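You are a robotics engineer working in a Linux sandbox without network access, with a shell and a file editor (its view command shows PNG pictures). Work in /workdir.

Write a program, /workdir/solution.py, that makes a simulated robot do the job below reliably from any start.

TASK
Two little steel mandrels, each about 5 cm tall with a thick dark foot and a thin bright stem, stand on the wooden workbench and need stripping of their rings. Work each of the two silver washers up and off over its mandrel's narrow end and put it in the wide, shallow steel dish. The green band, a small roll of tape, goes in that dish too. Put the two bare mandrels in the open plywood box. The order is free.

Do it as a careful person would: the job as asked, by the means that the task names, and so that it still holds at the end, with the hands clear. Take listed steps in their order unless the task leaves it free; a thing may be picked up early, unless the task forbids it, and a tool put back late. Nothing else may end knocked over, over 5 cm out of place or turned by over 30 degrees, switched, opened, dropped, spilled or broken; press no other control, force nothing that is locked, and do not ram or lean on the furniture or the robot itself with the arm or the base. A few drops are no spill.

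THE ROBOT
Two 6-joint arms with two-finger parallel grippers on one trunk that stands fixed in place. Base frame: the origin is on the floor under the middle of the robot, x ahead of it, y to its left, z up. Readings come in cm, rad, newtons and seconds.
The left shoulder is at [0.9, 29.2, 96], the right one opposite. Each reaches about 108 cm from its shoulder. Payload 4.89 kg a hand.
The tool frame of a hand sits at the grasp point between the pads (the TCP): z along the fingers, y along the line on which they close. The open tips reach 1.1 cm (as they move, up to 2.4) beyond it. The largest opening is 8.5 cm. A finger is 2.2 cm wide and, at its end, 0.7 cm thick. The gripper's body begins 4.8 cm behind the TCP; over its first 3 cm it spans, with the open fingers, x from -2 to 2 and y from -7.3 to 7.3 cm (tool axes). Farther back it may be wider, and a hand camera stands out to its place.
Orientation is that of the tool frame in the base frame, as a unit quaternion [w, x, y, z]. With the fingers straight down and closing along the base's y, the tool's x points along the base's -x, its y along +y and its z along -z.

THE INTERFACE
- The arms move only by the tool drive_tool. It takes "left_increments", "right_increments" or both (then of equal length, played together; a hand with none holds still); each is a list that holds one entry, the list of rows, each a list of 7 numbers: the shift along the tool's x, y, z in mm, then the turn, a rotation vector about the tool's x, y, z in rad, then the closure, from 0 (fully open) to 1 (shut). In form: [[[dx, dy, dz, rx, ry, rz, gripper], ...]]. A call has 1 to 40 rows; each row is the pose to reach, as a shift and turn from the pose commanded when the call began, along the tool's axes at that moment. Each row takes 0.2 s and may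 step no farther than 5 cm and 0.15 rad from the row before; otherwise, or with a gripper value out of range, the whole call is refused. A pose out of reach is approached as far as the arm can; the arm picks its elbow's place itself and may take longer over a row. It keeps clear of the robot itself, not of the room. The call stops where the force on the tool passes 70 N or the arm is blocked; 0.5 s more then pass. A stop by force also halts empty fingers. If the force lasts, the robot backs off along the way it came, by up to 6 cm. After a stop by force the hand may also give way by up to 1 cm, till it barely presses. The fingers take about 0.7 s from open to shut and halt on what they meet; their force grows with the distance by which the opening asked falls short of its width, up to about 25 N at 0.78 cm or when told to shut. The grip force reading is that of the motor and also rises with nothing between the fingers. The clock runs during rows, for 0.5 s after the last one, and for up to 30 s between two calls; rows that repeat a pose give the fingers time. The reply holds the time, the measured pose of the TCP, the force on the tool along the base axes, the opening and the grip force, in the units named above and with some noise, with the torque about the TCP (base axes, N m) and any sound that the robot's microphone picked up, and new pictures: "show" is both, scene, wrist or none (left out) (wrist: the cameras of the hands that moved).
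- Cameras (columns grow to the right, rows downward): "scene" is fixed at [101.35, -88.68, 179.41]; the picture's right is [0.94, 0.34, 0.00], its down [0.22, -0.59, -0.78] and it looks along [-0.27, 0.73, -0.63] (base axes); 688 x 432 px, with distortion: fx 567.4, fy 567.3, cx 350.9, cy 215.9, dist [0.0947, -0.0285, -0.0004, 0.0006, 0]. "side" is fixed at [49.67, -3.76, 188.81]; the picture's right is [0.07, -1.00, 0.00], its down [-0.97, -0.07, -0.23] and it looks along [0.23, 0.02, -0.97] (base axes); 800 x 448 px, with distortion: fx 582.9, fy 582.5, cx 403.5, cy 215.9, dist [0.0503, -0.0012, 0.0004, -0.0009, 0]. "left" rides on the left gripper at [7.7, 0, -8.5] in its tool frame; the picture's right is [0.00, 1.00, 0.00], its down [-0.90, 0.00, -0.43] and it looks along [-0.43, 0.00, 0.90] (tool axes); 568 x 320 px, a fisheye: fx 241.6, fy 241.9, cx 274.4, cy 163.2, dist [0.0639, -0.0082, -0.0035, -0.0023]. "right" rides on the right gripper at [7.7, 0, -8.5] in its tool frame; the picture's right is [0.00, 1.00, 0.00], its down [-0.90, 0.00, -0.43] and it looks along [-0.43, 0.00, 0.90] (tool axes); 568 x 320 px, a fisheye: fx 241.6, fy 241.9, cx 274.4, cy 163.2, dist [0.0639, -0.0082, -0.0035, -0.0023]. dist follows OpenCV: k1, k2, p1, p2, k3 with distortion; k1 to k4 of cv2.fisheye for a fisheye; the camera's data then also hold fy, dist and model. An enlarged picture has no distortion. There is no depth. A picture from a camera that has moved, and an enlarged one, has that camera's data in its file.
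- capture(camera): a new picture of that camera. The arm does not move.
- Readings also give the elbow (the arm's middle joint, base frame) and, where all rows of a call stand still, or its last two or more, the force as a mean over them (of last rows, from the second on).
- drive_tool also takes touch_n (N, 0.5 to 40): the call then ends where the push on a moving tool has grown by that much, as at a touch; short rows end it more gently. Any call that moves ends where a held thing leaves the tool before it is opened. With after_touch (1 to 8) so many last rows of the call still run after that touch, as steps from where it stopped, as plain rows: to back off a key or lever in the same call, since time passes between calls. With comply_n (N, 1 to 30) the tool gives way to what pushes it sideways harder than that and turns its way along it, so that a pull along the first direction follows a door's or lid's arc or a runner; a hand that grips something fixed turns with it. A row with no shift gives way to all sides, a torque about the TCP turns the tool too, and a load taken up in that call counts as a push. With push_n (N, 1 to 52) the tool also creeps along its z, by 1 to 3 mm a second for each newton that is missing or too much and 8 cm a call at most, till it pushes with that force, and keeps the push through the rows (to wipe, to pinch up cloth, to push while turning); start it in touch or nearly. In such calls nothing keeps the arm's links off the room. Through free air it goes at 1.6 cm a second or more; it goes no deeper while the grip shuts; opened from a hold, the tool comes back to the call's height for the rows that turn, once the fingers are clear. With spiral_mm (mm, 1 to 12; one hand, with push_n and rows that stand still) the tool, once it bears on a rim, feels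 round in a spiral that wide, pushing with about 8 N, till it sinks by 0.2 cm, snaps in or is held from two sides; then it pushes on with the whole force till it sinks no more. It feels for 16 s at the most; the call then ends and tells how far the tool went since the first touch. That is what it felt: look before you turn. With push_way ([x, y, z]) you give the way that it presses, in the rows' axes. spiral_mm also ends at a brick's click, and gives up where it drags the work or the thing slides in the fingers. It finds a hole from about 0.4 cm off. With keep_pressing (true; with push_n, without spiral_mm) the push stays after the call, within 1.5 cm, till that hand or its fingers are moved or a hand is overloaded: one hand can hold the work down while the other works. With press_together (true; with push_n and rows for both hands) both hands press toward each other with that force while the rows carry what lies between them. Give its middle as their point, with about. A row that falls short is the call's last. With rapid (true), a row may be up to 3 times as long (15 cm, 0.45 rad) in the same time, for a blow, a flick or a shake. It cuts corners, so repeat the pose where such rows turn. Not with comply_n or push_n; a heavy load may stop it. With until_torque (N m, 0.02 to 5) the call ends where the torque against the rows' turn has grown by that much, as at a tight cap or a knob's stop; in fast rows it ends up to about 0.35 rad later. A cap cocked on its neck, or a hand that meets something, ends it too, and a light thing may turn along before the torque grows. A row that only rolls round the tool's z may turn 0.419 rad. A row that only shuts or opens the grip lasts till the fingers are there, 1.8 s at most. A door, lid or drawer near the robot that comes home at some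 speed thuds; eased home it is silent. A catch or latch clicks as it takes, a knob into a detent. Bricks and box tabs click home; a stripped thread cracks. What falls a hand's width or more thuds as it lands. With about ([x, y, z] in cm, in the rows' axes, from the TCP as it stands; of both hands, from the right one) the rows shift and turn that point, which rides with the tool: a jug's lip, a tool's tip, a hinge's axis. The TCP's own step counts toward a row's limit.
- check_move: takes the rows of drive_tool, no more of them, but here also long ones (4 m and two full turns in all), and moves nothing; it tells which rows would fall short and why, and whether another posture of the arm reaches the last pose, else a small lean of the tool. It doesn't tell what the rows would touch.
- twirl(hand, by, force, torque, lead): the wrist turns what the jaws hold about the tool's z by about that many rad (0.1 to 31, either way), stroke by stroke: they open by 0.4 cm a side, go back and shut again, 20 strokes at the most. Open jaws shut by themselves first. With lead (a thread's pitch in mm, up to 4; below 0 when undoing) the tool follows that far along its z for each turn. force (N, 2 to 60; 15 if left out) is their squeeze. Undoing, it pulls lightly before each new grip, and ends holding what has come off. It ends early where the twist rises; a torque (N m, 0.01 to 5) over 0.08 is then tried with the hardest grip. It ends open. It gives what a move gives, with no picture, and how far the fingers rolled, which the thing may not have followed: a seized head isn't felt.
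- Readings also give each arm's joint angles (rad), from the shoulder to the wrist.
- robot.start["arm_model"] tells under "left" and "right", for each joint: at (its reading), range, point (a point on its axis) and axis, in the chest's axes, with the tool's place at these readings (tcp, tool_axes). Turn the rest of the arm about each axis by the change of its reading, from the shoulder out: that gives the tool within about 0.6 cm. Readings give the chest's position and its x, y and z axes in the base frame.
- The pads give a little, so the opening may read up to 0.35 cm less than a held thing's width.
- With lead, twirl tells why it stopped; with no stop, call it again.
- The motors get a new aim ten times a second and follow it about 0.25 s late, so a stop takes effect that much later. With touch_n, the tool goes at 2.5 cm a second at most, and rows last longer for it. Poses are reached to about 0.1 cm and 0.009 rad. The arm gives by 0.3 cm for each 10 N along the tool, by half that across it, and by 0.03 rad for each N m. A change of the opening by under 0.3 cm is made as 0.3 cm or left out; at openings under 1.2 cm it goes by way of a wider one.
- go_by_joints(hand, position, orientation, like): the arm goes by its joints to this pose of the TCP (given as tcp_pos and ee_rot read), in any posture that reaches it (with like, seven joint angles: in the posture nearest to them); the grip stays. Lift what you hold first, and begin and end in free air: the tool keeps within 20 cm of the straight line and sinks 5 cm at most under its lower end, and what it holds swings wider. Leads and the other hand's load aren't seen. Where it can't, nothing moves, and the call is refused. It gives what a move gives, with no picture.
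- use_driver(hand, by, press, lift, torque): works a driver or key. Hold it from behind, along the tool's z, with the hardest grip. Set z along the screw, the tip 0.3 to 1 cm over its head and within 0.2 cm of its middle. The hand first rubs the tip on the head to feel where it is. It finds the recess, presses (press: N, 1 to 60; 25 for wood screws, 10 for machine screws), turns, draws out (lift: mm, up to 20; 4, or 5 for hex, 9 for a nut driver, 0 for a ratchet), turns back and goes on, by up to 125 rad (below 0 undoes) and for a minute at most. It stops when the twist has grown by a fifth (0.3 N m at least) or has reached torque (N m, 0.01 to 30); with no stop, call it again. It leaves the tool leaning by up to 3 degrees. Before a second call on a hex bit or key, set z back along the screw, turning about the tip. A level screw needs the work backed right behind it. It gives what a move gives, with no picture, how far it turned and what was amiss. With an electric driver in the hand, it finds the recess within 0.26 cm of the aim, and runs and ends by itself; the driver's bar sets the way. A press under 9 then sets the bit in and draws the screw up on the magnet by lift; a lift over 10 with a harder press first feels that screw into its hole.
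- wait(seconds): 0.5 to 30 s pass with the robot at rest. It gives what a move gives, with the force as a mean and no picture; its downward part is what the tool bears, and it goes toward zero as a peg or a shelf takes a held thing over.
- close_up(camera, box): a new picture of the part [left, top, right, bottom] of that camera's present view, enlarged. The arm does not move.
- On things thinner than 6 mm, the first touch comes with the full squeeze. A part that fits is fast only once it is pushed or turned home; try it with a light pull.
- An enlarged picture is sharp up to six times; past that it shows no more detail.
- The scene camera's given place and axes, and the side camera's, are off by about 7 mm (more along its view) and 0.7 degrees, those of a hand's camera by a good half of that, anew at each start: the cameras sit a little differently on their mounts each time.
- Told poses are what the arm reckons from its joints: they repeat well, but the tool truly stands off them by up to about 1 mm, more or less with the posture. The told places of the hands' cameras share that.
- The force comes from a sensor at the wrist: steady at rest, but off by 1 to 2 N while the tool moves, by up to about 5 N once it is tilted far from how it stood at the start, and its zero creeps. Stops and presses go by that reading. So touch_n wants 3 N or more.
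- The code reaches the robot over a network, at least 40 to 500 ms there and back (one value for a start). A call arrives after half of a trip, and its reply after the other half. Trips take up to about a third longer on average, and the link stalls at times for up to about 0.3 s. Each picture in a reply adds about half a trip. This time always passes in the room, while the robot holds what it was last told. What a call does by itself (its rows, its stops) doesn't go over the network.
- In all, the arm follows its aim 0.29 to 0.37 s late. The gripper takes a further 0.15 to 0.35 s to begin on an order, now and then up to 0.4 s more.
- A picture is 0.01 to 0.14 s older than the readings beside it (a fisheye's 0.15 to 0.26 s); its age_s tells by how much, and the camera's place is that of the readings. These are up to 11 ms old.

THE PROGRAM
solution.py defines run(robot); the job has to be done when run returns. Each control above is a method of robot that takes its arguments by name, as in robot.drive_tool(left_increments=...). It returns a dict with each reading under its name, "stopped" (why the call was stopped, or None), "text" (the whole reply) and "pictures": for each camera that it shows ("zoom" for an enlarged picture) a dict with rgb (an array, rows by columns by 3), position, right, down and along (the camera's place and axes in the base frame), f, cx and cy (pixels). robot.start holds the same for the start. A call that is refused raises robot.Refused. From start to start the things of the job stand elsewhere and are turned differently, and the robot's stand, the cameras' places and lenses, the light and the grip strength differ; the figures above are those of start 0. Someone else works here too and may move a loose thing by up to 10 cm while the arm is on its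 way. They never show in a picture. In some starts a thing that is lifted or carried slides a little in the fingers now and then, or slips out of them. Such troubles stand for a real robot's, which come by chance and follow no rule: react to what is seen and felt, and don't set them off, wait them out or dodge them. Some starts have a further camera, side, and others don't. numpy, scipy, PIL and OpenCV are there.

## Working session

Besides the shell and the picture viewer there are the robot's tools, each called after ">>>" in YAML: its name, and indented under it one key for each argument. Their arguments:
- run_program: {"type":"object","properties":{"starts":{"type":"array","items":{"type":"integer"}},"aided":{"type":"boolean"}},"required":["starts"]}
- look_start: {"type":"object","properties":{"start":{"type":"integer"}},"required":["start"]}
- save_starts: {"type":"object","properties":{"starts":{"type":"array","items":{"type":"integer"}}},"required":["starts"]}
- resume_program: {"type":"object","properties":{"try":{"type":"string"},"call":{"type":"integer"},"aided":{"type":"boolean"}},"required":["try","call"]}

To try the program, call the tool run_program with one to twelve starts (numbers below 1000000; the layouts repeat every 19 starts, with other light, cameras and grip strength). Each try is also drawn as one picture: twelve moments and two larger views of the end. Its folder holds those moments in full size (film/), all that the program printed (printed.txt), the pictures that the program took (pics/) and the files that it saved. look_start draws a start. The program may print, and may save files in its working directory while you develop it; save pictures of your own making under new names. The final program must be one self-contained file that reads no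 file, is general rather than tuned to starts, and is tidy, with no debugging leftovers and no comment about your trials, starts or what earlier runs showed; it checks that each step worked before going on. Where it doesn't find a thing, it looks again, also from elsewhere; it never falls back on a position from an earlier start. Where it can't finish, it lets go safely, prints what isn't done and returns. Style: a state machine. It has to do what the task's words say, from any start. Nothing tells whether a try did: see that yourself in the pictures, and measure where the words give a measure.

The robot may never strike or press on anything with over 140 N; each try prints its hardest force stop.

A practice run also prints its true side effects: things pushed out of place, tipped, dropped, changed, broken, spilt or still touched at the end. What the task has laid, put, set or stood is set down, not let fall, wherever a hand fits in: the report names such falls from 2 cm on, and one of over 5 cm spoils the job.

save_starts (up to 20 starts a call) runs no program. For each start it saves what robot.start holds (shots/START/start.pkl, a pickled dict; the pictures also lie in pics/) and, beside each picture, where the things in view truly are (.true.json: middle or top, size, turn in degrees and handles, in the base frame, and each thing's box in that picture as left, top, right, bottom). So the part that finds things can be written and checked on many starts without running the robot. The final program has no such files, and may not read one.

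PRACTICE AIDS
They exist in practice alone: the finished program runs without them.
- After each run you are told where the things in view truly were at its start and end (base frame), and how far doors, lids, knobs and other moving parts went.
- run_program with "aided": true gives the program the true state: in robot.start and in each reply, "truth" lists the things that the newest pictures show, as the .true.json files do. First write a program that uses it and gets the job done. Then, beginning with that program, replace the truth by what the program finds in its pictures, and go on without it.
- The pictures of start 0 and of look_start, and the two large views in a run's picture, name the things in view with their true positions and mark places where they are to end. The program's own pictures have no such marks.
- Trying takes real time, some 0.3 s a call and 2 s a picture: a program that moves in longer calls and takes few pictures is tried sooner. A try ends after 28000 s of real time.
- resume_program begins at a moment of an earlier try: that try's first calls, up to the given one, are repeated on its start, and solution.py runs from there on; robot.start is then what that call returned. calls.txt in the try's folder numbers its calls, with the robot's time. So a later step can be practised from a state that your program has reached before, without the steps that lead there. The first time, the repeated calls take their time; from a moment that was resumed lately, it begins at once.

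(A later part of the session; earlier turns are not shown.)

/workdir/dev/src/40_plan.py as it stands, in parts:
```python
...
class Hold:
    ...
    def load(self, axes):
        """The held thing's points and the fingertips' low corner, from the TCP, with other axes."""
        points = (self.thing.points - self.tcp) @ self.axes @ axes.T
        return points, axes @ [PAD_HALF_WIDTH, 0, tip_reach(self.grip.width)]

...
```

View /workdir/start0/pics/000_side.png

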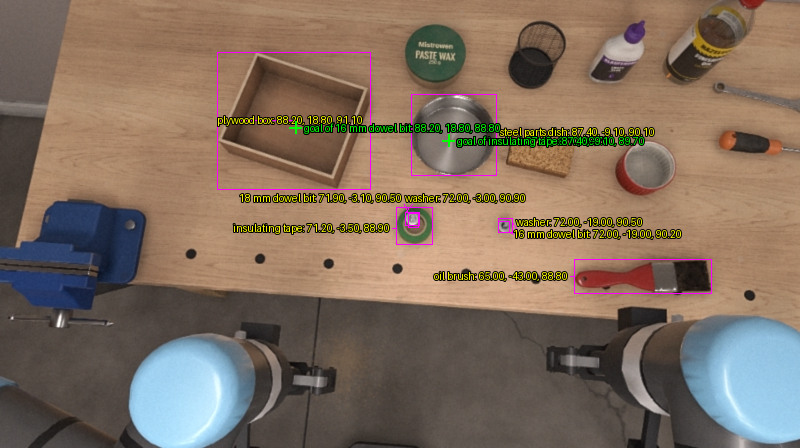

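```bash
cd /workdir && ls runs/007_start0 && cut -c1-190 runs/007_start0/dbg.txt | head -260
```

```text
calls.txt
dbg.txt
film
film.png
log.pkl
pics
printed.txt
solution.py
CALIBRATE 
    drive left 5  [ 46.    11.5  118.23] [-0. -0.] w 3.80/3.84 [0.2, -0.1, 0.1]  t 2.8
    drive left 9  [ 66.    14.08 118.15] [-0. -0.] w 3.80/3.84 [0.4, 0.0, -0.4]  t 5.3
    drive left 12  [ 52.    39.9  118.18] [-0. -0.] w 3.80/3.84 [0.8, -0.3, 0.2]  t 13.1
    drive right 5  [ 49.95 -25.36 122.37] [-0. -0.] w 3.80/3.80 [-0.1, 0.1, 0.0]  t 15.7
    drive right 9  [ 66.03 -13.98 118.2 ] [-0. -0.] w 3.80/3.80 [-0.5, 0.7, -0.3]  t 18.3
  bench 88.33346231567104 [(array([ 0.26, -0.39,  0.69]), array([5.03, 0.34, 0.01], dtype=float32)), (array([-0.25, -0.11, -0.91]), array([5.15, 0.35, 0.  ], dtype=float32))]
  cpu 10.0
CHOOSE 
  cpu 0.0
SEARCH washer
    drive right 6  [ 74.95  -9.98 117.82] [ 0.26 -0.  ] w 3.80/3.80 [0.2, 0.5, 0.7]  t 26.5
      pic 7 guess 0.94 ('dish', [86.75, -9.16, 88.32], -0.04, 0.94)
   find steel dish pic 6 [ 75.   -10.    90.33] 28 1 -> 1 cpu 0.3
      pic 8 guess 0.96 ('box', [87.9, 18.96, 87.88], 1.32, 0.95)
   find plywood box pic 6 [ 75.   -10.    90.33] 28 1 -> 1 cpu 3.5
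      pic 9 guess 0.80 ('washer', [71.71, -3.03, 90.81], 0.06, 0.75)
      pic 10 guess 0.87 ('washer', [71.77, -19.09, 90.16], 0.03, 0.88)
   find washer pic 6 [ 75.   -10.    90.33] 28 2 -> 2 cpu 0.6
      pic 11 guess 0.83 ('tape', [70.92, -3.43, 87.78], 0.0, 0.81)
   find roll of tape pic 6 [ 75.   -10.    90.33] 28 1 -> 1 cpu 0.7
  cpu 5.1
CHOOSE washer
  cpu 0.0
APPROACH washer
    drive right 9  [71.79 -3.06 99.26] [0.37 0.01] w 3.80/3.80 [0.5, 0.5, 0.2]  t 37.4
      pic 13 guess 0.72 ('washer', [71.8, -3.04, 90.85], -0.03, 0.71)
   find washer pic 12 [71.71 -3.03 91.07] 3 1 -> 1 cpu 0.1
  hold right [71.8  -3.04 92.87] [0.37 0.  ] 2.4
  cpu 5.0
GRASP washer
    drive right 3  [71.74 -2.98 99.28] [ 0.37 -0.  ] w 3.80/3.80 [0.2, 0.2, -0.1]  t 41.8
    drive right 14 {'touch_n': 5} [71.8  -3.   93.71] [ 0.37 -0.01] w 3.80/3.80 [-0.2, 0.4, 0.6]  t 45.3
    drive right 8 {'touch_n': 4} [71.79 -3.07 92.84] [0.37 0.  ] w 3.80/3.80 [0.6, 0.1, 0.5]  t 47.7
    drive right 5  [71.79 -3.07 92.85] [0.37 0.  ] w 1.40/2.36 [0.4, 0.7, 0.7]  t 49.9
  cpu 0.0
LIFT washer
    drive right 10 {'touch_n': 12} [71.82 -3.1  95.83] [0.37 0.  ] w 1.40/2.36 [0.6, 1.4, -0.5]  t 52.7
  cpu 0.0
CARRY washer
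    drive right 3  [71.81 -3.11 96.41] [0.37 0.  ] w 1.40/2.36 [0.3, 0.7, -0.2]  t 54.6
    drive right 10  [84.76 -9.31 96.48] [ 0.22 -0.  ] w 1.40/2.36 [-0.2, 0.7, 0.3]  t 57.4
      pic 14 guess 0.78 ('dish', [87.12, -9.17, 88.12], -0.01, 0.77)
   find steel dish pic 14 [86.75 -9.16 91.44] 1 1 -> 1 cpu 0.1
    drive right 4  [ 85.22 -11.49  96.2 ] [ 0.21 -0.  ] w 1.40/2.36 [-0.1, 0.5, 0.3]  t 59.8
  landing 0.68 [ 85.15 -11.48  89.47] [ 85.15 -11.48  91.89] [0.21 0.  ]
  cpu 1.2
LOWER washer
    drive right 9 {'touch_n': 5} [ 85.14 -11.44  93.07] [0.21 0.  ] w 1.40/2.36 [0.2, 0.7, 0.0]  t 62.3
    drive right 18 {'touch_n': 4} [ 85.17 -11.47  91.72] [0.21 0.01] w 1.40/2.36 [-0.3, 0.0, 0.3]  t 66.3
  cpu 0.0
RELEASE washer
    drive right 5  [ 85.17 -11.48  91.71] [0.21 0.  ] w 3.80/3.76 [0.1, 0.6, 0.5]  t 68.5
    drive right 15  [ 85.14 -11.48 101.55] [0.21 0.  ] w 3.80/3.76 [0.1, 0.5, -0.7]  t 72.2
  cpu 0.0
CHECK washer
      pic 16 guess 0.77 ('washer', [85.28, -11.54, 89.31], -0.04, 0.79)
   find washer pic 15 [ 85.15 -11.48  90.47] 4 1 -> 1 cpu 0.1
  cpu 0.1
CHOOSE washer
  cpu 0.0
APPROACH washer
    drive right 8  [ 71.7  -19.07  99.18] [ 0.15 -0.  ] w 3.80/3.76 [0.0, 0.9, -0.1]  t 77.6
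      pic 18 guess 0.79 ('washer', [71.92, -18.94, 90.26], 0.01, 0.79)
   find washer pic 17 [ 71.77 -19.09  90.42] 3 1 -> 1 cpu 0.1
  hold right [ 71.92 -18.94  92.28] [0.15 0.  ] 2.4
  cpu 5.2
GRASP washer
    drive right 3  [ 72.03 -18.98  99.3 ] [ 0.16 -0.  ] w 3.80/3.76 [0.1, 0.5, -0.2]  t 82.0
    drive right 15 {'touch_n': 5} [ 71.93 -18.95  93.11] [0.16 0.01] w 3.80/3.76 [-0.2, 0.5, 0.7]  t 85.8
    drive right 8 {'touch_n': 4} [ 71.94 -18.93  92.3 ] [ 0.15 -0.  ] w 3.80/3.76 [-0.2, 0.9, 0.5]  t 88.1
    drive right 5  [ 71.93 -18.93  92.25] [ 0.15 -0.  ] w 1.40/2.36 [-0.2, 0.7, 0.8]  t 90.7
  cpu 0.0
LIFT washer
    drive right 10 {'touch_n': 12} [ 71.92 -18.94  95.21] [ 0.15 -0.  ] w 1.40/2.36 [-0.2, 0.2, 0.0]  t 93.5
  cpu 0.0
CARRY washer
    drive right 4  [ 71.91 -18.93  96.16] [ 0.15 -0.  ] w 1.40/2.36 [0.6, 0.4, -0.2]  t 95.7
    drive right 11  [83.31 -7.69 96.21] [-0.33 -0.  ] w 1.40/2.36 [0.1, 0.1, 0.1]  t 98.6
      pic 19 guess 0.35 ('dish', [87.21, -9.1, 88.28], 0.01, 0.3)
   find steel dish pic 19 [87.12 -9.17 91.25] 1 1 -> 0 cpu 0.0
      pic 19 guess 0.35 ('dish', [87.19, -9.08, 88.22], -0.05, 0.33)
   find steel dish pic 19 [87.12 -9.17 91.25] 14 1 -> 0 cpu 0.1
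    drive right 8  [ 83.85  -9.98 113.3 ] [0.23 0.17] w 1.40/2.36 [0.1, 1.4, -0.3]  t 101.3
      pic 21 guess 0.90 ('dish', [87.17, -9.09, 87.88], 0.01, 0.89)
   find steel dish pic 20 [87.12 -9.17 91.25] 1 1 -> 1 cpu 0.1
    drive right 11  [86.7  -8.52 96.27] [0.87 0.17] w 1.40/2.36 [0.5, 0.9, 0.5]  t 105.2
      pic 22 guess 0.85 ('dish', [87.15, -9.34, 88.16], -0.04, 0.87)
   find steel dish pic 22 [87.17 -9.09 91.  ] 1 1 -> 1 cpu 0.1
    drive right 3  [86.8  -8.06 96.41] [0.87 0.17] w 1.40/2.36 [0.4, 1.1, 0.3]  t 107.4
  landing 1.1 [86.9  -7.88 89.51] [86.7  -8.1  92.07] [0.86 0.17]
  cpu 2.0
LOWER washer
    drive right 9 {'touch_n': 5} [86.65 -8.08 93.28] [0.86 0.17] w 1.40/2.36 [0.3, 1.3, 0.6]  t 110.0
    drive right 19 {'touch_n': 4} [86.65 -8.07 91.87] [0.86 0.17] w 1.40/2.36 [0.0, 0.9, 1.4]  t 114.0
  cpu 0.0
RELEASE washer
    drive right 5  [86.65 -8.07 91.87] [0.86 0.17] w 3.80/3.84 [-0.1, 0.7, 1.0]  t 116.2
    drive right 15  [ 86.66  -8.11 101.67] [0.86 0.17] w 3.80/3.84 [0.5, 1.3, 0.1]  t 120.0
  cpu 0.0
CHECK washer
      pic 24 guess 0.75 ('washer', [86.75, -8.04, 89.54], 0.01, 0.75)
   find washer pic 23 [86.9  -7.88 90.51] 4 1 -> 1 cpu 0.1
  cpu 0.1
CHOOSE washer
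  cpu 0.0
APPROACH roll of tape
    drive right 8  [70.88 -3.51 98.99] [0.37 0.35] w 7.64/7.65 [1.2, 1.4, 0.0]  t 124.3
      pic 26 guess 0.78 ('tape', [71.04, -3.51, 87.92], -0.01, 0.78)
   find roll of tape pic 25 [70.92 -3.43 88.72] 3 1 -> 1 cpu 0.2
  hold right [70.95 -3.54 90.44] [0.37 0.35] 6.24
  cpu 3.3
GRASP roll of tape
    drive right 3  [70.89 -3.51 98.98] [0.36 0.35] w 7.64/7.65 [0.9, 1.3, -0.1]  t 127.7
    drive right 18 {'touch_n': 5} [70.95 -3.57 91.21] [0.37 0.35] w 7.64/7.65 [-0.2, 1.8, -0.1]  t 132.1
    drive right 8 {'touch_n': 4} [70.95 -3.58 90.44] [0.36 0.35] w 7.64/7.65 [0.5, 2.4, 0.9]  t 134.5
    drive right 5  [70.95 -3.57 90.45] [0.36 0.35] w 5.24/6.12 [0.3, 2.0, 0.3]  t 136.7
  cpu 0.0
LIFT roll of tape
    drive right 5  [70.94 -3.56 90.84] [0.36 0.35] w 5.24/6.12 [0.3, 2.1, -0.9]  t 138.5
    drive right 7  [71.72 -3.13 90.75] [0.36 0.35] w 5.24/6.12 [0.2, 1.3, -0.5]  t 140.7
    drive right 10 {'touch_n': 12} [71.72 -3.09 93.83] [0.36 0.35] w 5.24/6.12 [0.0, 1.6, -1.1]  t 143.4
  cpu 0.0
CARRY roll of tape
    drive right 6  [71.74 -3.07 96.61] [0.36 0.35] w 5.24/6.12 [0.0, 1.9, -1.0]  t 145.8
    drive right 12  [ 89.98 -11.09  96.6 ] [-0.36  0.35] w 5.24/6.12 [-0.7, 1.4, -1.1]  t 149.0
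      pic 27 guess 0.53 ('dish', [87.12, -8.97, 88.1], -0.11, 0.6)
   find steel dish pic 27 [87.15 -9.34 91.28] 1 1 -> 1 cpu 0.1
    drive right 3  [ 89.94 -10.65  96.27] [-0.36  0.35] w 5.24/6.12 [-0.6, 1.0, -0.7]  t 151.1
  landing 6.23 [ 90.07 -10.69  89.45] [ 89.97 -10.66  92.  ] [-0.36  0.35]
  cpu 1.0
LOWER roll of tape
    drive right 9 {'touch_n': 5} [ 89.99 -10.66  93.25] [-0.35  0.35] w 5.24/6.12 [0.2, 0.8, -0.2]  t 153.7
    drive right 19 {'touch_n': 4} [ 89.97 -10.65  92.44] [-0.35  0.35] w 5.24/6.12 [-1.1, 1.2, -0.9]  t 157.0
  cpu 0.0
RELEASE roll of tape
    drive right 5  [ 89.97 -10.65  92.44] [-0.35  0.35] w 7.64/7.72 [-0.3, 1.3, -0.1]  t 159.1
    drive right 14  [ 90.   -10.62 101.26] [-0.35  0.35] w 7.64/7.72 [0.1, 1.2, -1.7]  t 162.7
  cpu 0.0
CHECK roll of tape
      pic 29 guess 0.90 ('tape', [89.91, -10.61, 89.29], 0.01, 0.91)
   find roll of tape pic 28 [ 90.07 -10.69  90.45] 4 1 -> 1 cpu 0.1
  cpu 0.2
CHOOSE roll of tape
  cpu 0.0
APPROACH mandrel
    drive right 19  [ 51.94 -39.82 118.45] [-0.01 -0.  ] w 7.64/7.72 [-0.2, 0.9, 0.5]  t 168.6
    drive left 19  [71.81 -3.07 99.31] [-0.44  0.  ] w 2.28/2.24 [0.2, 0.4, -1.0]  t 173.2
      pic 31 guess 0.67 ('st18', [71.68, -3.01, 88.24], 0.02, 0.68)
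   find mandrel pic 30 [71.8  -3.04 90.61] 3 1 -> 1 cpu 0.4
  hold left [71.71 -3.02 93.74] [-0.44  0.  ] 0.88
  cpu 2.2
GRASP mandrel
    drive left 3  [71.76 -2.94 99.34] [-0.44  0.  ] w 2.28/2.24 [0.9, 0.3, -0.9]  t 176.3
    drive left 12 {'touch_n': 5} [71.63 -3.02 94.5 ] [-0.44 -0.  ] w 2.28/2.24 [0.6, 0.0, -0.1]  t 179.4
    drive left 8 {'touch_n': 4} [71.73 -3.03 93.76] [-0.44  0.  ] w 2.28/2.24 [0.4, 0.0, -0.3]  t 181.8
    drive left 5  [71.73 -3.03 93.76] [-0.44  0.  ] w 0.00/0.88 [0.6, 0.0, -0.3]  t 184.0
  cpu 0.0
LIFT mandrel
    drive left 10 {'touch_n': 12} [71.71 -3.01 96.76] [-0.44  0.  ] w 0.00/0.88 [0.4, 0.4, -1.2]  t 186.8
  cpu 0.0
CARRY mandrel
    drive left 8  [ 71.74  -3.09 100.87] [-0.44  0.  ] w 0.00/0.88 [0.6, -0.2, -1.3]  t 189.3
    drive left 17  [ 86.86  21.6  101.1 ] [-0.1 -0. ] w 0.00/0.88 [0.1, -0.5, -0.7]  t 193.5
      pic 32 guess 0.89 ('box', [87.98, 18.76, 88.2], 1.32, 0.92)
   find plywood box pic 32 [87.9  18.96 91.03] 1 1 -> 1 cpu 0.1
    drive left 3  [ 86.77  21.45 101.19] [-0.09 -0.  ] w 0.00/0.88 [0.3, 0.1, -0.8]  t 195.2
  landing 0.0 [86.81 21.43 88.7 ] [86.83 21.42 94.05] [-0.1  0. ]
  cpu 0.4
LOWER mandrel
    drive left 14 {'touch_n': 5} [86.85 21.41 95.24] [-0.09  0.  ] w 0.00/0.88 [0.1, 0.1, -0.6]  t 198.8
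    drive left 18 {'touch_n': 4} [86.83 21.4  94.27] [-0.1  0. ] w 0.00/0.88 [0.2, 0.3, -0.4]  t 202.4
  cpu 0.0
RELEASE mandrel
    drive left 5  [86.83 21.4  94.27] [-0.1  0. ] w 2.28/2.28 [0.2, 0.6, -0.5]  t 204.6
    drive left 12  [ 86.86  21.39 101.55] [-0.1  0. ] w 2.28/2.28 [0.0, -0.3, -1.2]  t 207.7
  cpu 0.0
CHECK mandrel
      pic 34 guess 0.63 ('st18', [86.81, 21.44, 88.7], -0.02, 0.68)
   find mandrel pic 33 [86.81 21.43 89.7 ] 4 1 -> 1 cpu 0.6
  cpu 0.6
CHOOSE mandrel
  cpu 0.0
SEARCH mandrel
    drive left 5  [ 85.01  21.68 109.3 ] [-0.09  0.17] w 2.28/2.28 [0.1, -0.8, -1.4]  t 210.4
      pic 36 guess 0.27 ('ly16', [99.87, 27.39, 88.46], -0.26, 0.27)
   find mandrel pic 35 [86.81 21.43 90.33] 15 1 -> 0 cpu 2.9
    drive left 15  [ 52.05  39.97 118.29] [-0.  0.] w 2.28/2.28 [0.7, -0.9, -0.4]  t 217.4
    drive right 15  [ 75.02  -9.93 117.82] [ 0.26 -0.  ] w 7.64/7.72 [-0.2, 0.5, 0.9]  t 221.2
      pic 38 guess 0.82 ('st16', [71.71, -18.99, 88.33], 0.06, 0.83)
   find mandrel pic 37 [ 75.   -10.    90.33] 28 1 -> 1 cpu 4.6
  cpu 7.6
CHOOSE mandrel
  cpu 0.0
APPROACH mandrel
    drive right 15  [ 52.05 -40.1  118.31] [-0.  0.] w 7.64/7.72 [0.2, 0.6, 0.5]  t 230.8
    drive left 13  [ 61.75  10.52 108.79] [-0.3   0.08] w 2.28/2.28 [0.5, 0.3, -0.9]  t 234.2
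    drive left 13  [ 71.49 -18.88  99.5 ] [-0.61  0.17] w 2.28/2.28 [-0.1, -0.3, -0.9]  t 237.6
      pic 40 guess 0.81 ('st16', [71.95, -19.07, 88.03], -0.04, 0.82)
   find mandrel pic 39 [ 71.71 -18.99  90.61] 3 1 -> 1 cpu 0.4
  hold left [ 71.78 -18.94  93.38] [-0.61  0.17] 0.88
  cpu 2.1
GRASP mandrel
    drive left 3  [ 71.81 -18.93  99.52] [-0.61  0.18] w 2.28/2.28 [-0.2, -0.7, -1.4]  t 240.5
    drive left 13 {'touch_n': 5} [ 71.8  -18.98  94.12] [-0.61  0.17] w 2.28/2.28 [-0.2, -1.1, -0.6]  t 243.9
    drive left 7 {'touch_n': 4} [ 71.8  -18.95  93.42] [-0.6   0.17] w 2.28/2.28 [0.2, -0.9, -0.9]  t 246.0
    drive left 5  [ 71.77 -18.87  93.47] [-0.6   0.17] w 0.00/0.88 [0.4, -0.7, 1.2]  t 248.4
  cpu 0.0
LIFT mandrel
    drive left 10 {'touch_n': 12} [ 71.76 -18.95  96.36] [-0.6   0.17] w 0.00/0.88 [-0.2, -0.6, -1.9]  t 251.2
  cpu 0.0
CARRY mandrel
    drive left 8  [ 71.75 -18.95 101.09] [-0.6   0.17] w 0.00/0.88 [-0.1, -0.6, -2.3]  t 253.8
    drive left 22  [ 86.06  16.54 101.02] [-0.15  0.17] w 0.00/0.88 [0.0, -1.3, -1.3]  t 259.0
      pic 41 guess 0.91 ('box', [87.96, 18.78, 88.16], 1.32, 0.94)
   find plywood box pic 41 [87.98 18.76 91.35] 1 1 -> 1 cpu 0.1
    drive left 3  [ 86.06  16.53 101.02] [-0.15  0.17] w 0.00/0.88 [0.1, -1.5, -1.2]  t 260.8
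  landing 0.0 [86.16 16.49 88.66] [85.97 16.53 93.88] [-0.16  0.17]
  cpu 0.5
LOWER mandrel
    drive left 14 {'touch_n': 5} [85.91 16.51 95.09] [-0.16  0.17] w 0.00/0.88 [0.0, -0.8, -1.0]  t 264.4
    drive left 19 {'touch_n': 4} [85.9  16.48 93.95] [-0.16  0.17] w 0.00/0.88 [0.1, -0.9, -0.9]  t 268.2
  cpu 0.0
RELEASE mandrel
    drive left 5  [85.9  16.49 93.95] [-0.16  0.17] w 2.28/2.28 [-0.1, -0.9, -1.0]  t 270.6
    drive left 12  [ 85.95  16.52 101.69] [-0.16  0.17] w 2.28/2.28 [0.0, -1.1, -1.9]  t 273.8
  cpu 0.0
CHECK mandrel
      pic 43 guess 0.83 ('st16', [86.08, 16.47, 88.74], -0.13, 0.81)
   find mandrel pic 42 [86.16 16.49 89.66] 4 1 -> 1 cpu 0.6
  cpu 0.6
CHOOSE mandrel
  cpu 0.0
INSPECT mandrel
    drive left 5  [ 86.87  18.94 107.3 ] [-0.13  0.17] w 2.28/2.28 [0.1, -1.1, -1.8]  t 276.5
      pic 44 guess 0.88 ('box', [87.9, 18.75, 88.16], 1.31, 0.92)
   find plywood box pic 44 [87.96 18.78 91.31] 1 1 -> 1 cpu 0.1
      pic 45 guess 0.76 ('st16', [86.03, 16.45, 88.61], 0.1, 0.78)
      pic 46 guess 0.74 ('st18', [86.86, 21.44, 88.45], -0.07, 0.72)
   find mandrel pic 44 [87.9  18.75 91.31] 9 2 -> 2 cpu 1.5
    drive left 17  [ 51.96  39.9  118.31] [ 0. -0.] w 2.28/2.28 [0.6, -0.5, -1.0]  t 282.7
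    drive right 18  [ 86.09  -9.18 107.23] [0.24 0.17] w 7.64/7.72 [-0.4, 0.8, 0.2]  t 287.1
      pic 48 guess 0.72 ('dish', [87.18, -9.24, 88.03], 0.05, 0.73)
   find steel dish pic 47 [87.12 -8.97 91.23] 1 1 -> 1 cpu 0.1
      pic 49 guess 0.86 ('washer', [85.28, -11.74, 89.34], 0.07, 0.86)
      pic 50 guess 0.76 ('washer', [86.59, -7.86, 89.32], -0.04, 0.77)
   find washer pic 47 [87.18 -9.24 91.15] 9 2 -> 2 cpu 0.2
      pic 51 guess 0.92 ('tape', [89.86, -10.72, 89.3], -0.0, 0.92)
   find roll of tape pic 47 [87.18 -9.24 91.15] 9 1 -> 1 cpu 0.2
  cpu 2.1
CHOOSE mandrel
  cpu 0.0
FINISH mandrel
    drive right 18  [ 51.93 -39.97 118.35] [-0.    0.01] w 7.64/7.72 [0.2, 0.9, 0.1]  t 292.8
Done: the washers and the tape are in the dish, and the mandrels in the box.
  cpu 0.0
```

```bash
cd /workdir && grep -v drive runs/007_start16/dbg.txt | grep -v '^  cpu' | cut -c1-170 | head -120; python - <<'E'
import json
for t in json.load(open('/workdir/shots/16/pics/'+sorted(f for f in __import__('os').listdir('/workdir/shots/16/pics') if f.endswith('scene.true.json'))[0])): print(t if isinstance(t,str) else {k:t[k] for k in t if k in('name','centre','middle','top','turn')})
E
```

```text
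CALIBRATE 
  bench 89.19763890425297 [(array([ 0.55, -0.17, -0.18]), array([5.14, 0.32, 0.02], dtype=float32)), (array([-0.05, -0.26,  0.61]), array([5.1 , 0.44, 0.01], dtype=float3
CHOOSE 
SEARCH washer
      pic 7 guess 0.89 ('dish', [86.7, -8.08, 87.86], 0.01, 0.93)
   find steel dish pic 6 [ 75.  -10.   91.2] 28 1 -> 1 cpu 0.3
      pic 8 guess 0.81 ('box', [74.54, 10.62, 89.06], 3.06, 0.8)
   find plywood box pic 6 [ 75.  -10.   91.2] 28 1 -> 1 cpu 3.1
      pic 9 guess 0.80 ('washer', [71.73, -3.12, 91.03], 0.06, 0.79)
      pic 10 guess 0.87 ('washer', [71.69, -18.96, 90.95], 0.1, 0.88)
   find washer pic 6 [ 75.  -10.   91.2] 28 2 -> 2 cpu 0.6
      pic 11 guess 0.83 ('tape', [70.97, -3.48, 87.8], -0.09, 0.81)
   find roll of tape pic 6 [ 75.  -10.   91.2] 28 1 -> 1 cpu 0.6
CHOOSE washer
APPROACH washer
      pic 13 guess 0.75 ('washer', [71.84, -3.07, 90.9], 0.05, 0.75)
   find washer pic 12 [71.73 -3.12 91.29] 3 1 -> 1 cpu 0.1
  hold right [71.84 -3.07 92.92] [1.37 0.  ] 2.4
GRASP washer
LIFT washer
CARRY washer
      pic 15 guess 0.65 ('dish', [86.61, -8.12, 88.5], -0.04, 0.88)
   find steel dish pic 14 [86.7  -8.08 90.98] 1 1 -> 1 cpu 0.1
  landing 0.7 [ 83.99 -11.17  89.85] [ 83.99 -11.17  92.27] [0.82 0.  ]
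LOWER washer
RELEASE washer
CHECK washer
      pic 17 guess 0.80 ('washer', [83.88, -11.09, 89.32], -0.02, 0.82)
   find washer pic 16 [ 83.99 -11.17  90.85] 4 1 -> 1 cpu 0.2
CHOOSE washer
APPROACH washer
      pic 19 guess 0.80 ('washer', [71.92, -18.98, 90.3], 0.05, 0.79)
   find washer pic 18 [ 71.69 -18.96  91.21] 3 1 -> 1 cpu 0.1
  hold right [ 71.92 -18.98  92.32] [0.15 0.  ] 2.4
GRASP washer
LIFT washer
CARRY washer
      pic 20 guess 0.50 ('dish', [86.91, -7.64, 88.67], 0.01, 0.61)
   find steel dish pic 20 [86.61 -8.12 91.63] 1 1 -> 1 cpu 0.1
  landing 0.88 [86.63 -6.96 90.02] [86.35 -7.04 92.58] [0.28 0.17]
LOWER washer
RELEASE washer
CHECK washer
      pic 22 guess 0.71 ('washer', [86.41, -7.0, 89.67], -0.1, 0.73)
   find washer pic 21 [86.63 -6.96 91.02] 4 1 -> 1 cpu 0.1
CHOOSE washer
APPROACH roll of tape
      pic 24 guess 0.52 ('tape', [70.66, -3.82, 88.92], 0.24, 0.61)
   find roll of tape pic 23 [70.97 -3.48 88.74] 3 1 -> 1 cpu 0.1
  hold left [70.63 -4.   91.47] [1.04 0.52] 6.24
CHOOSE roll of tape
APPROACH roll of tape
      pic 26 guess 0.47 ('tape', [70.76, -4.24, 89.03], -0.03, 0.51)
   find roll of tape pic 25 [70.66 -3.82 89.86] 3 1 -> 1 cpu 0.2
  hold left [70.64 -4.33 91.58] [0.79 0.52] 6.24
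GRASP roll of tape
LIFT roll of tape
CARRY roll of tape
   find steel dish pic 27 [86.91 -7.64 91.79] 1 1 -> 0 cpu 0.0
   find steel dish pic 27 [86.91 -7.64 91.79] 14 1 -> 0 cpu 0.1
      pic 29 guess 0.58 ('dish', [86.85, -7.71, 88.13], 0.02, 0.72)
   find steel dish pic 28 [86.91 -7.64 91.79] 1 1 -> 1 cpu 0.1
      pic 30 guess 0.27 ('dish', [84.94, -7.29, 89.04], 0.03, 0.28)
   find steel dish pic 30 [86.85 -7.71 91.25] 1 1 -> 0 cpu 0.1
      pic 30 guess 0.28 ('dish', [85.0, -7.52, 89.13], -0.01, 0.22)
   find steel dish pic 30 [86.85 -7.71 91.25] 14 1 -> 0 cpu 0.1
      pic 32 guess 0.57 ('dish', [86.8, -7.67, 88.22], -0.06, 0.7)
   find steel dish pic 31 [86.85 -7.71 91.25] 1 1 -> 1 cpu 0.1
      pic 33 guess 0.28 ('dish', [84.81, -7.25, 89.14], -0.01, 0.28)
   find steel dish pic 33 [86.8  -7.67 91.35] 1 1 -> 0 cpu 0.1
      pic 33 guess 0.29 ('dish', [84.81, -7.25, 89.14], -0.01, 0.28)
   find steel dish pic 33 [86.8  -7.67 91.35] 14 1 -> 0 cpu 0.1
      pic 35 guess 0.56 ('dish', [86.91, -7.77, 88.07], 0.11, 0.73)
   find steel dish pic 34 [86.8  -7.67 91.35] 1 1 -> 1 cpu 0.1
  landing 6.73 [89.66 -9.72 89.57] [89.51 -9.64 92.24] [-0.42  0.52]
SET_ASIDE roll of tape
  landing 1.63 [67.5 -4.5 89.2] [67.38 -4.62 91.86] [0.8  0.52]
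LOWER roll of tape
lower: the thing slipped out of the fingers
RECOVER roll of tape
CHOOSE roll of tape
SEARCH roll of tape
      pic 38 guess 0.91 ('tape', [68.08, -2.44, 88.03], -0.12, 0.97)
   find roll of tape pic 37 [68.03 -3.97 91.2 ] 15 1 -> 1 cpu 0.5
CHOOSE roll of tape
APPROACH roll of tape
      pic 40 guess 0.55 ('tape', [67.64, -3.88, 89.13], -0.0, 0.56)
   find roll of tape pic 39 [68.08 -2.44 88.97] 3 1 -> 1 cpu 0.2
  hold left [68.   -2.6  90.59] [1.05 0.52] 6.24
CHOOSE roll of tape
APPROACH roll of tape
      pic 42 guess 0.60 ('tape', [68.02, -3.09, 88.63], -0.03, 0.74)
   find roll of tape pic 41 [67.64 -3.88 90.07] 3 1 -> 1 cpu 0.2
  hold right [67.93 -3.02 90.88] [1.14 0.  ] 6.24
GRASP roll of tape
LIFT roll of tape
CARRY roll of tape
      pic 43 guess 0.42 ('dish', [87.28, -8.42, 89.1], 0.04, 0.46)
   find steel dish pic 43 [86.91 -7.77 91.2 ] 1 1 -> 1 cpu 0.0
  landing 6.48 [ 88.83 -10.83  90.45] [ 88.61 -10.86  93.2 ] [0.25 0.17]
LOWER roll of tape
RELEASE roll of tape
CHECK roll of tape
      pic 45 guess 0.76 ('tape', [89.03, -10.99, 89.75], -0.3, 0.82)
   find roll of tape pic 44 [ 88.83 -10.83  91.45] 4 1 -> 1 cpu 0.2
CHOOSE roll of tape
SEARCH mandrel
      pic 47 guess 0.37 ('ly18', [84.03, -2.83, 90.66], -2.59, 0.35)
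      pic 48 guess 0.42 ('ly16', [87.01, -14.58, 89.77], 2.94, 0.41)
      pic 49 guess 0.32 ('ly16', [90.27, -2.89, 90.11], -0.29, 0.31)
      pic 50 guess 0.31 ('ly18', [83.34, -11.06, 91.02], 1.05, 0.3)
      pic 51 guess 0.34 ('ly18', [84.1, -13.55, 89.73], 2.64, 0.32)
   find mandrel pic 46 [ 88.83 -10.83  91.2 ] 15 2 -> 0 cpu 3.9
      pic 53 guess 0.51 ('st18', [63.48, -12.98, 86.71], 0.04, 0.48)
      pic 54 guess 0.77 ('st16', [71.75, -19.1, 88.1], -0.09, 0.73)
   find mandrel pic 52 [ 75.  -10.   91.2] 28 2 -> 2 cpu 4.9
CHOOSE mandrel
APPROACH mandrel
   find mandrel pic 55 [ 63.48 -12.98  89.26] 3 1 -> 0 cpu 0.4
  hold right [ 63.23 -13.07  92.2 ] [0.27 0.  ] 0.88
time_s
things
```

```bash
cd /workdir && cat dev/data.py; cat dev/aided2.py | head -80; ls shots/16 shots/16/pics
```

```text
import pickle,glob,numpy as np
def runs():
    return sorted(glob.glob('/workdir/runs/00[45]_start*'),key=lambda s:int(s.split('start')[-1]))
def load(r): return pickle.load(open(r+'/log.pkl','rb'))
def truth(e,name):
    T=e[4] or []
    if isinstance(T,dict): T=T.get('things',[])
    return [t for t in T if t['name']==name]
def run(robot):
    import sys
    b=B(robot); so=sys.stdout; sys.stdout=open('dbg.txt','w')
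    try: body(robot,b)
    except Exception as e:
        import traceback; traceback.print_exc(file=so)
    b.save(); sys.stdout.close(); sys.stdout=so
def body(robot,b):
    T=[t for t in robot.start['truth'] if 'size' in t]
    K={t['name']:np.array(t['centre']) for t in T}
    W=sorted([np.array(t['centre']) for t in T if t['name']=='washer'],key=lambda c:-c[1])
    rng=np.random.default_rng(int(robot.start['left_tcp_pos'][0]*100)); h='right'
    def carry(c,dz,wo,wg,to,yaw=0,tilt=0,drop=0.3):
        R=orient(0); g=c+UP*dz-R[:,2]*tip(wg)
        b.move(h,g+UP*7,R,w=wo); b.move(h,g,step=1); b.move(h,w=max(0,wg-1),hold=5); b.move(h,g+UP*7,step=0.7)
        R=orient(yaw,tilt); q=np.array(to)+UP*drop-R[:,2]*tip(wg)
        b.move(h,[q[0],q[1],g[2]+7],R); b.move(h,q,step=1,touch_n=5); b.move(h,w=wg+1.3,hold=5); b.move(h,b.cmd[h][0]+UP*7)
    def shots(cam,tag,small=30):
        r=b.cap(cam,tag)
        for t in r['truth']:
            if t['name']=='washer' or 'dowel' in t['name']:
                u=fish(r['pictures'][cam],t['centre'])
                if small<u[0]<568-small and small<u[1]<230: b.zoom(cam,[u[0]-small,u[1]-small,u[0]+small,u[1]+small],tag+' '+t['name']+'z')
        return r['truth']
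    b.move('left',[50,40,118],w=3.8,hold=4); b.zoom('left',[200,180,350,300],'fing4')
    b.move(h,[68,-8,114],orient(0),w=3.8); b.zoom(h,[200,180,350,300],'fing4'); shots(h,'survey',45)
    o=K['insulating tape'].copy(); o[2]=88
    carry(W[1],-0.6,3.8,2.4,o+[rng.uniform(-6,3),rng.uniform(-26,-22),0.1],drop=rng.uniform(0.2,2))
    carry(W[0],-0.6,3.8,2.4,[o+[-6,7,0.1],o+[-1,-2,2.2],K['steel parts dish']+[-3,0,0]][rng.integers(3)],drop=rng.uniform(0.2,2))
    b.move(h,[70,-8,112],orient(0)); shots(h,'survey2',45)
    spots=[o+[rng.uniform(-4,2),rng.uniform(-9,-8),2.9],o+[rng.uniform(-4,2),rng.uniform(-19,-17),2.6]]
    carry(K['16 mm dowel bit'],0.6,3,0.85,spots[1],rng.uniform(-1.2,1.8),0.55,0.6)
    if rng.random()<0.3: spots[0]=K['steel parts dish']+[-3,0,2.4]
    carry(K['18 mm dowel bit'],0.7,3,0.85,spots[0],rng.uniform(-0.3,1.5),0.55,0.6)
    b.move(h,[72,-14,112],orient(0)); b.wait(h,2); T=shots(h,'survey3',45)
    for t in T:
        if t['name']=='washer' or 'dowel' in t['name']:
            c=np.array(t['centre']); R=orient(rng.uniform(-0.4,1),0.3*(c[0]>80))
            b.move(h,[c[0],c[1],99],R,w=3.8); r=b.cap(h,'hover '+t['name']); u=fish(r['pictures'][h],c)
            b.zoom(h,[u[0]-55,u[1]-55,u[0]+55,u[1]+55],'hover '+t['name']+'z')
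    b.move(h,[55,-40,118],orient(0))
    b.move('left',[72,5,114],orient(0)); shots('left','survey4',45)
shots/16:
pics
start.pkl

shots/16/pics:
000_left.json
000_left.png
000_left.true.json
000_right.json
000_right.png
000_right.true.json
000_scene.json
000_scene.png
000_scene.true.json
000_side.json
000_side.png
000_side.true.json
```

```bash
cd /workdir && python - <<'E'
import json
for s in range(19):
    T=json.load(open(f'shots/{s}/pics/000_scene.true.json'))['things']
    if s==0: print(T[0])
    print(s,' | '.join(f"{t['name'][:9]} {t.get('centre',t.get('middle'))[:2]}"+(f" {t.get('turn_deg',t.get('turn'))}" if 'box' in t['name'] else '') for t in T if t['name']!='washer' and '16' not in t['name']))
E
```

```text
{'name': 'washer', 'centre': [72.0, -3.0, 90.9], 'size': [2.4, 2.4, 0.3], 'yaw': 180.0, 'tilt': 0, 'foot_top_z': [90.7, 91.0], 'box': [357, 261, 368, 269]}
0 steel par [87.4, -9.1] | insulatin [71.2, -3.5] | 18 mm dow [71.9, -3.1] | plywood b [88.2, 18.8] None | oil brush [65.0, -43.0]
1 steel par [87.0, -13.0] | insulatin [71.2, -8.5] | 18 mm dow [71.9, -8.0] | plywood b [83.8, 15.4] None | vice jaw [58.5, 47.0] | vice scre [51.0, 47.0] | oil brush [65.0, -48.0]
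2 steel par [87.0, -3.0] | insulatin [71.2, 1.5] | 18 mm dow [71.9, 1.9] | plywood b [76.4, 30.0] None | oil brush [65.0, -38.0]
3 steel par [89.0, -2.3] | insulatin [76.2, 1.5] | 18 mm dow [76.9, 1.9] | plywood b [91.5, 29.5] None | vice scre [56.0, 57.0] | vice jaw [63.5, 57.0]
4 steel par [90.2, 2.5] | insulatin [76.2, 1.5] | 18 mm dow [76.9, 1.9] | plywood b [109.3, 35.1] None
5 steel par [84.0, -3.1] | insulatin [71.2, -3.5] | 18 mm dow [71.9, -3.1] | plywood b [85.5, 21.8] None | vice jaw [58.5, 52.0] | vice scre [51.0, 52.0] | oil brush [65.0, -43.0]
6 steel par [84.2, -6.5] | insulatin [71.2, -3.5] | 18 mm dow [71.9, -3.0] | plywood b [78.3, 25.4] None | oil brush [65.0, -43.0]
7 steel par [83.7, -4.2] | insulatin [71.2, -3.5] | 18 mm dow [71.9, -3.1] | plywood b [101.1, 25.1] None
8 steel par [87.6, -11.5] | insulatin [71.2, -8.5] | 18 mm dow [71.9, -8.1] | plywood b [101.8, 16.1] None
9 steel par [87.7, -10.8] | insulatin [71.2, -8.5] | 18 mm dow [71.9, -8.1] | plywood b [87.2, 19.9] None | oil brush [65.0, -48.0] | vice scre [51.0, 47.0] | vice jaw [58.5, 47.0]
10 steel par [90.9, -7.5] | insulatin [76.2, -3.5] | 18 mm dow [76.9, -3.1] | plywood b [95.5, 25.3] None | oil brush [70.0, -43.0]
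11 steel par [90.0, -7.1] | insulatin [76.2, -3.5] | 18 mm dow [76.9, -3.1] | plywood b [84.4, 20.6] None | oil brush [70.0, -43.0]
12 steel par [86.6, -5.5] | insulatin [71.2, -3.5] | 18 mm dow [71.9, -3.1] | plywood b [67.3, 23.0] None | oil brush [65.0, -43.0]
13 steel par [87.0, -8.0] | insulatin [71.2, -3.5] | 18 mm dow [71.9, -3.1] | plywood b [75.2, 23.5] None | oil brush [65.0, -43.0]
14 steel par [85.4, 1.4] | insulatin [71.2, -3.5] | 18 mm dow [71.9, -3.1] | plywood b [91.5, 28.3] None | oil brush [65.0, -43.0]
15 steel par [85.3, 5.0] | insulatin [71.2, 1.5] | 18 mm dow [71.9, 1.9] | plywood b [88.4, 36.3] None | oil brush [65.0, -38.0] | vice jaw [58.5, 57.0] | vice scre [51.0, 57.0] | sanding b [86.0, -20.0]
16 steel par [87.0, -8.0] | insulatin [71.2, -3.5] | 18 mm dow [71.9, -3.0] | plywood b [74.8, 11.7] None
17 steel par [88.2, -3.9] | insulatin [71.2, -3.5] | 18 mm dow [71.9, -3.1] | plywood b [93.5, 19.5] None | oil brush [65.0, -43.0] | vice jaw [58.5, 52.0] | vice scre [51.0, 52.0]
18 steel par [87.0, -8.0] | insulatin [71.2, -3.5] | 18 mm dow [71.9, -3.0] | plywood b [96.9, 22.0] None | vice jaw [58.5, 52.0] | oil brush [65.0, -43.0] | vice scre [51.0, 52.0]
```

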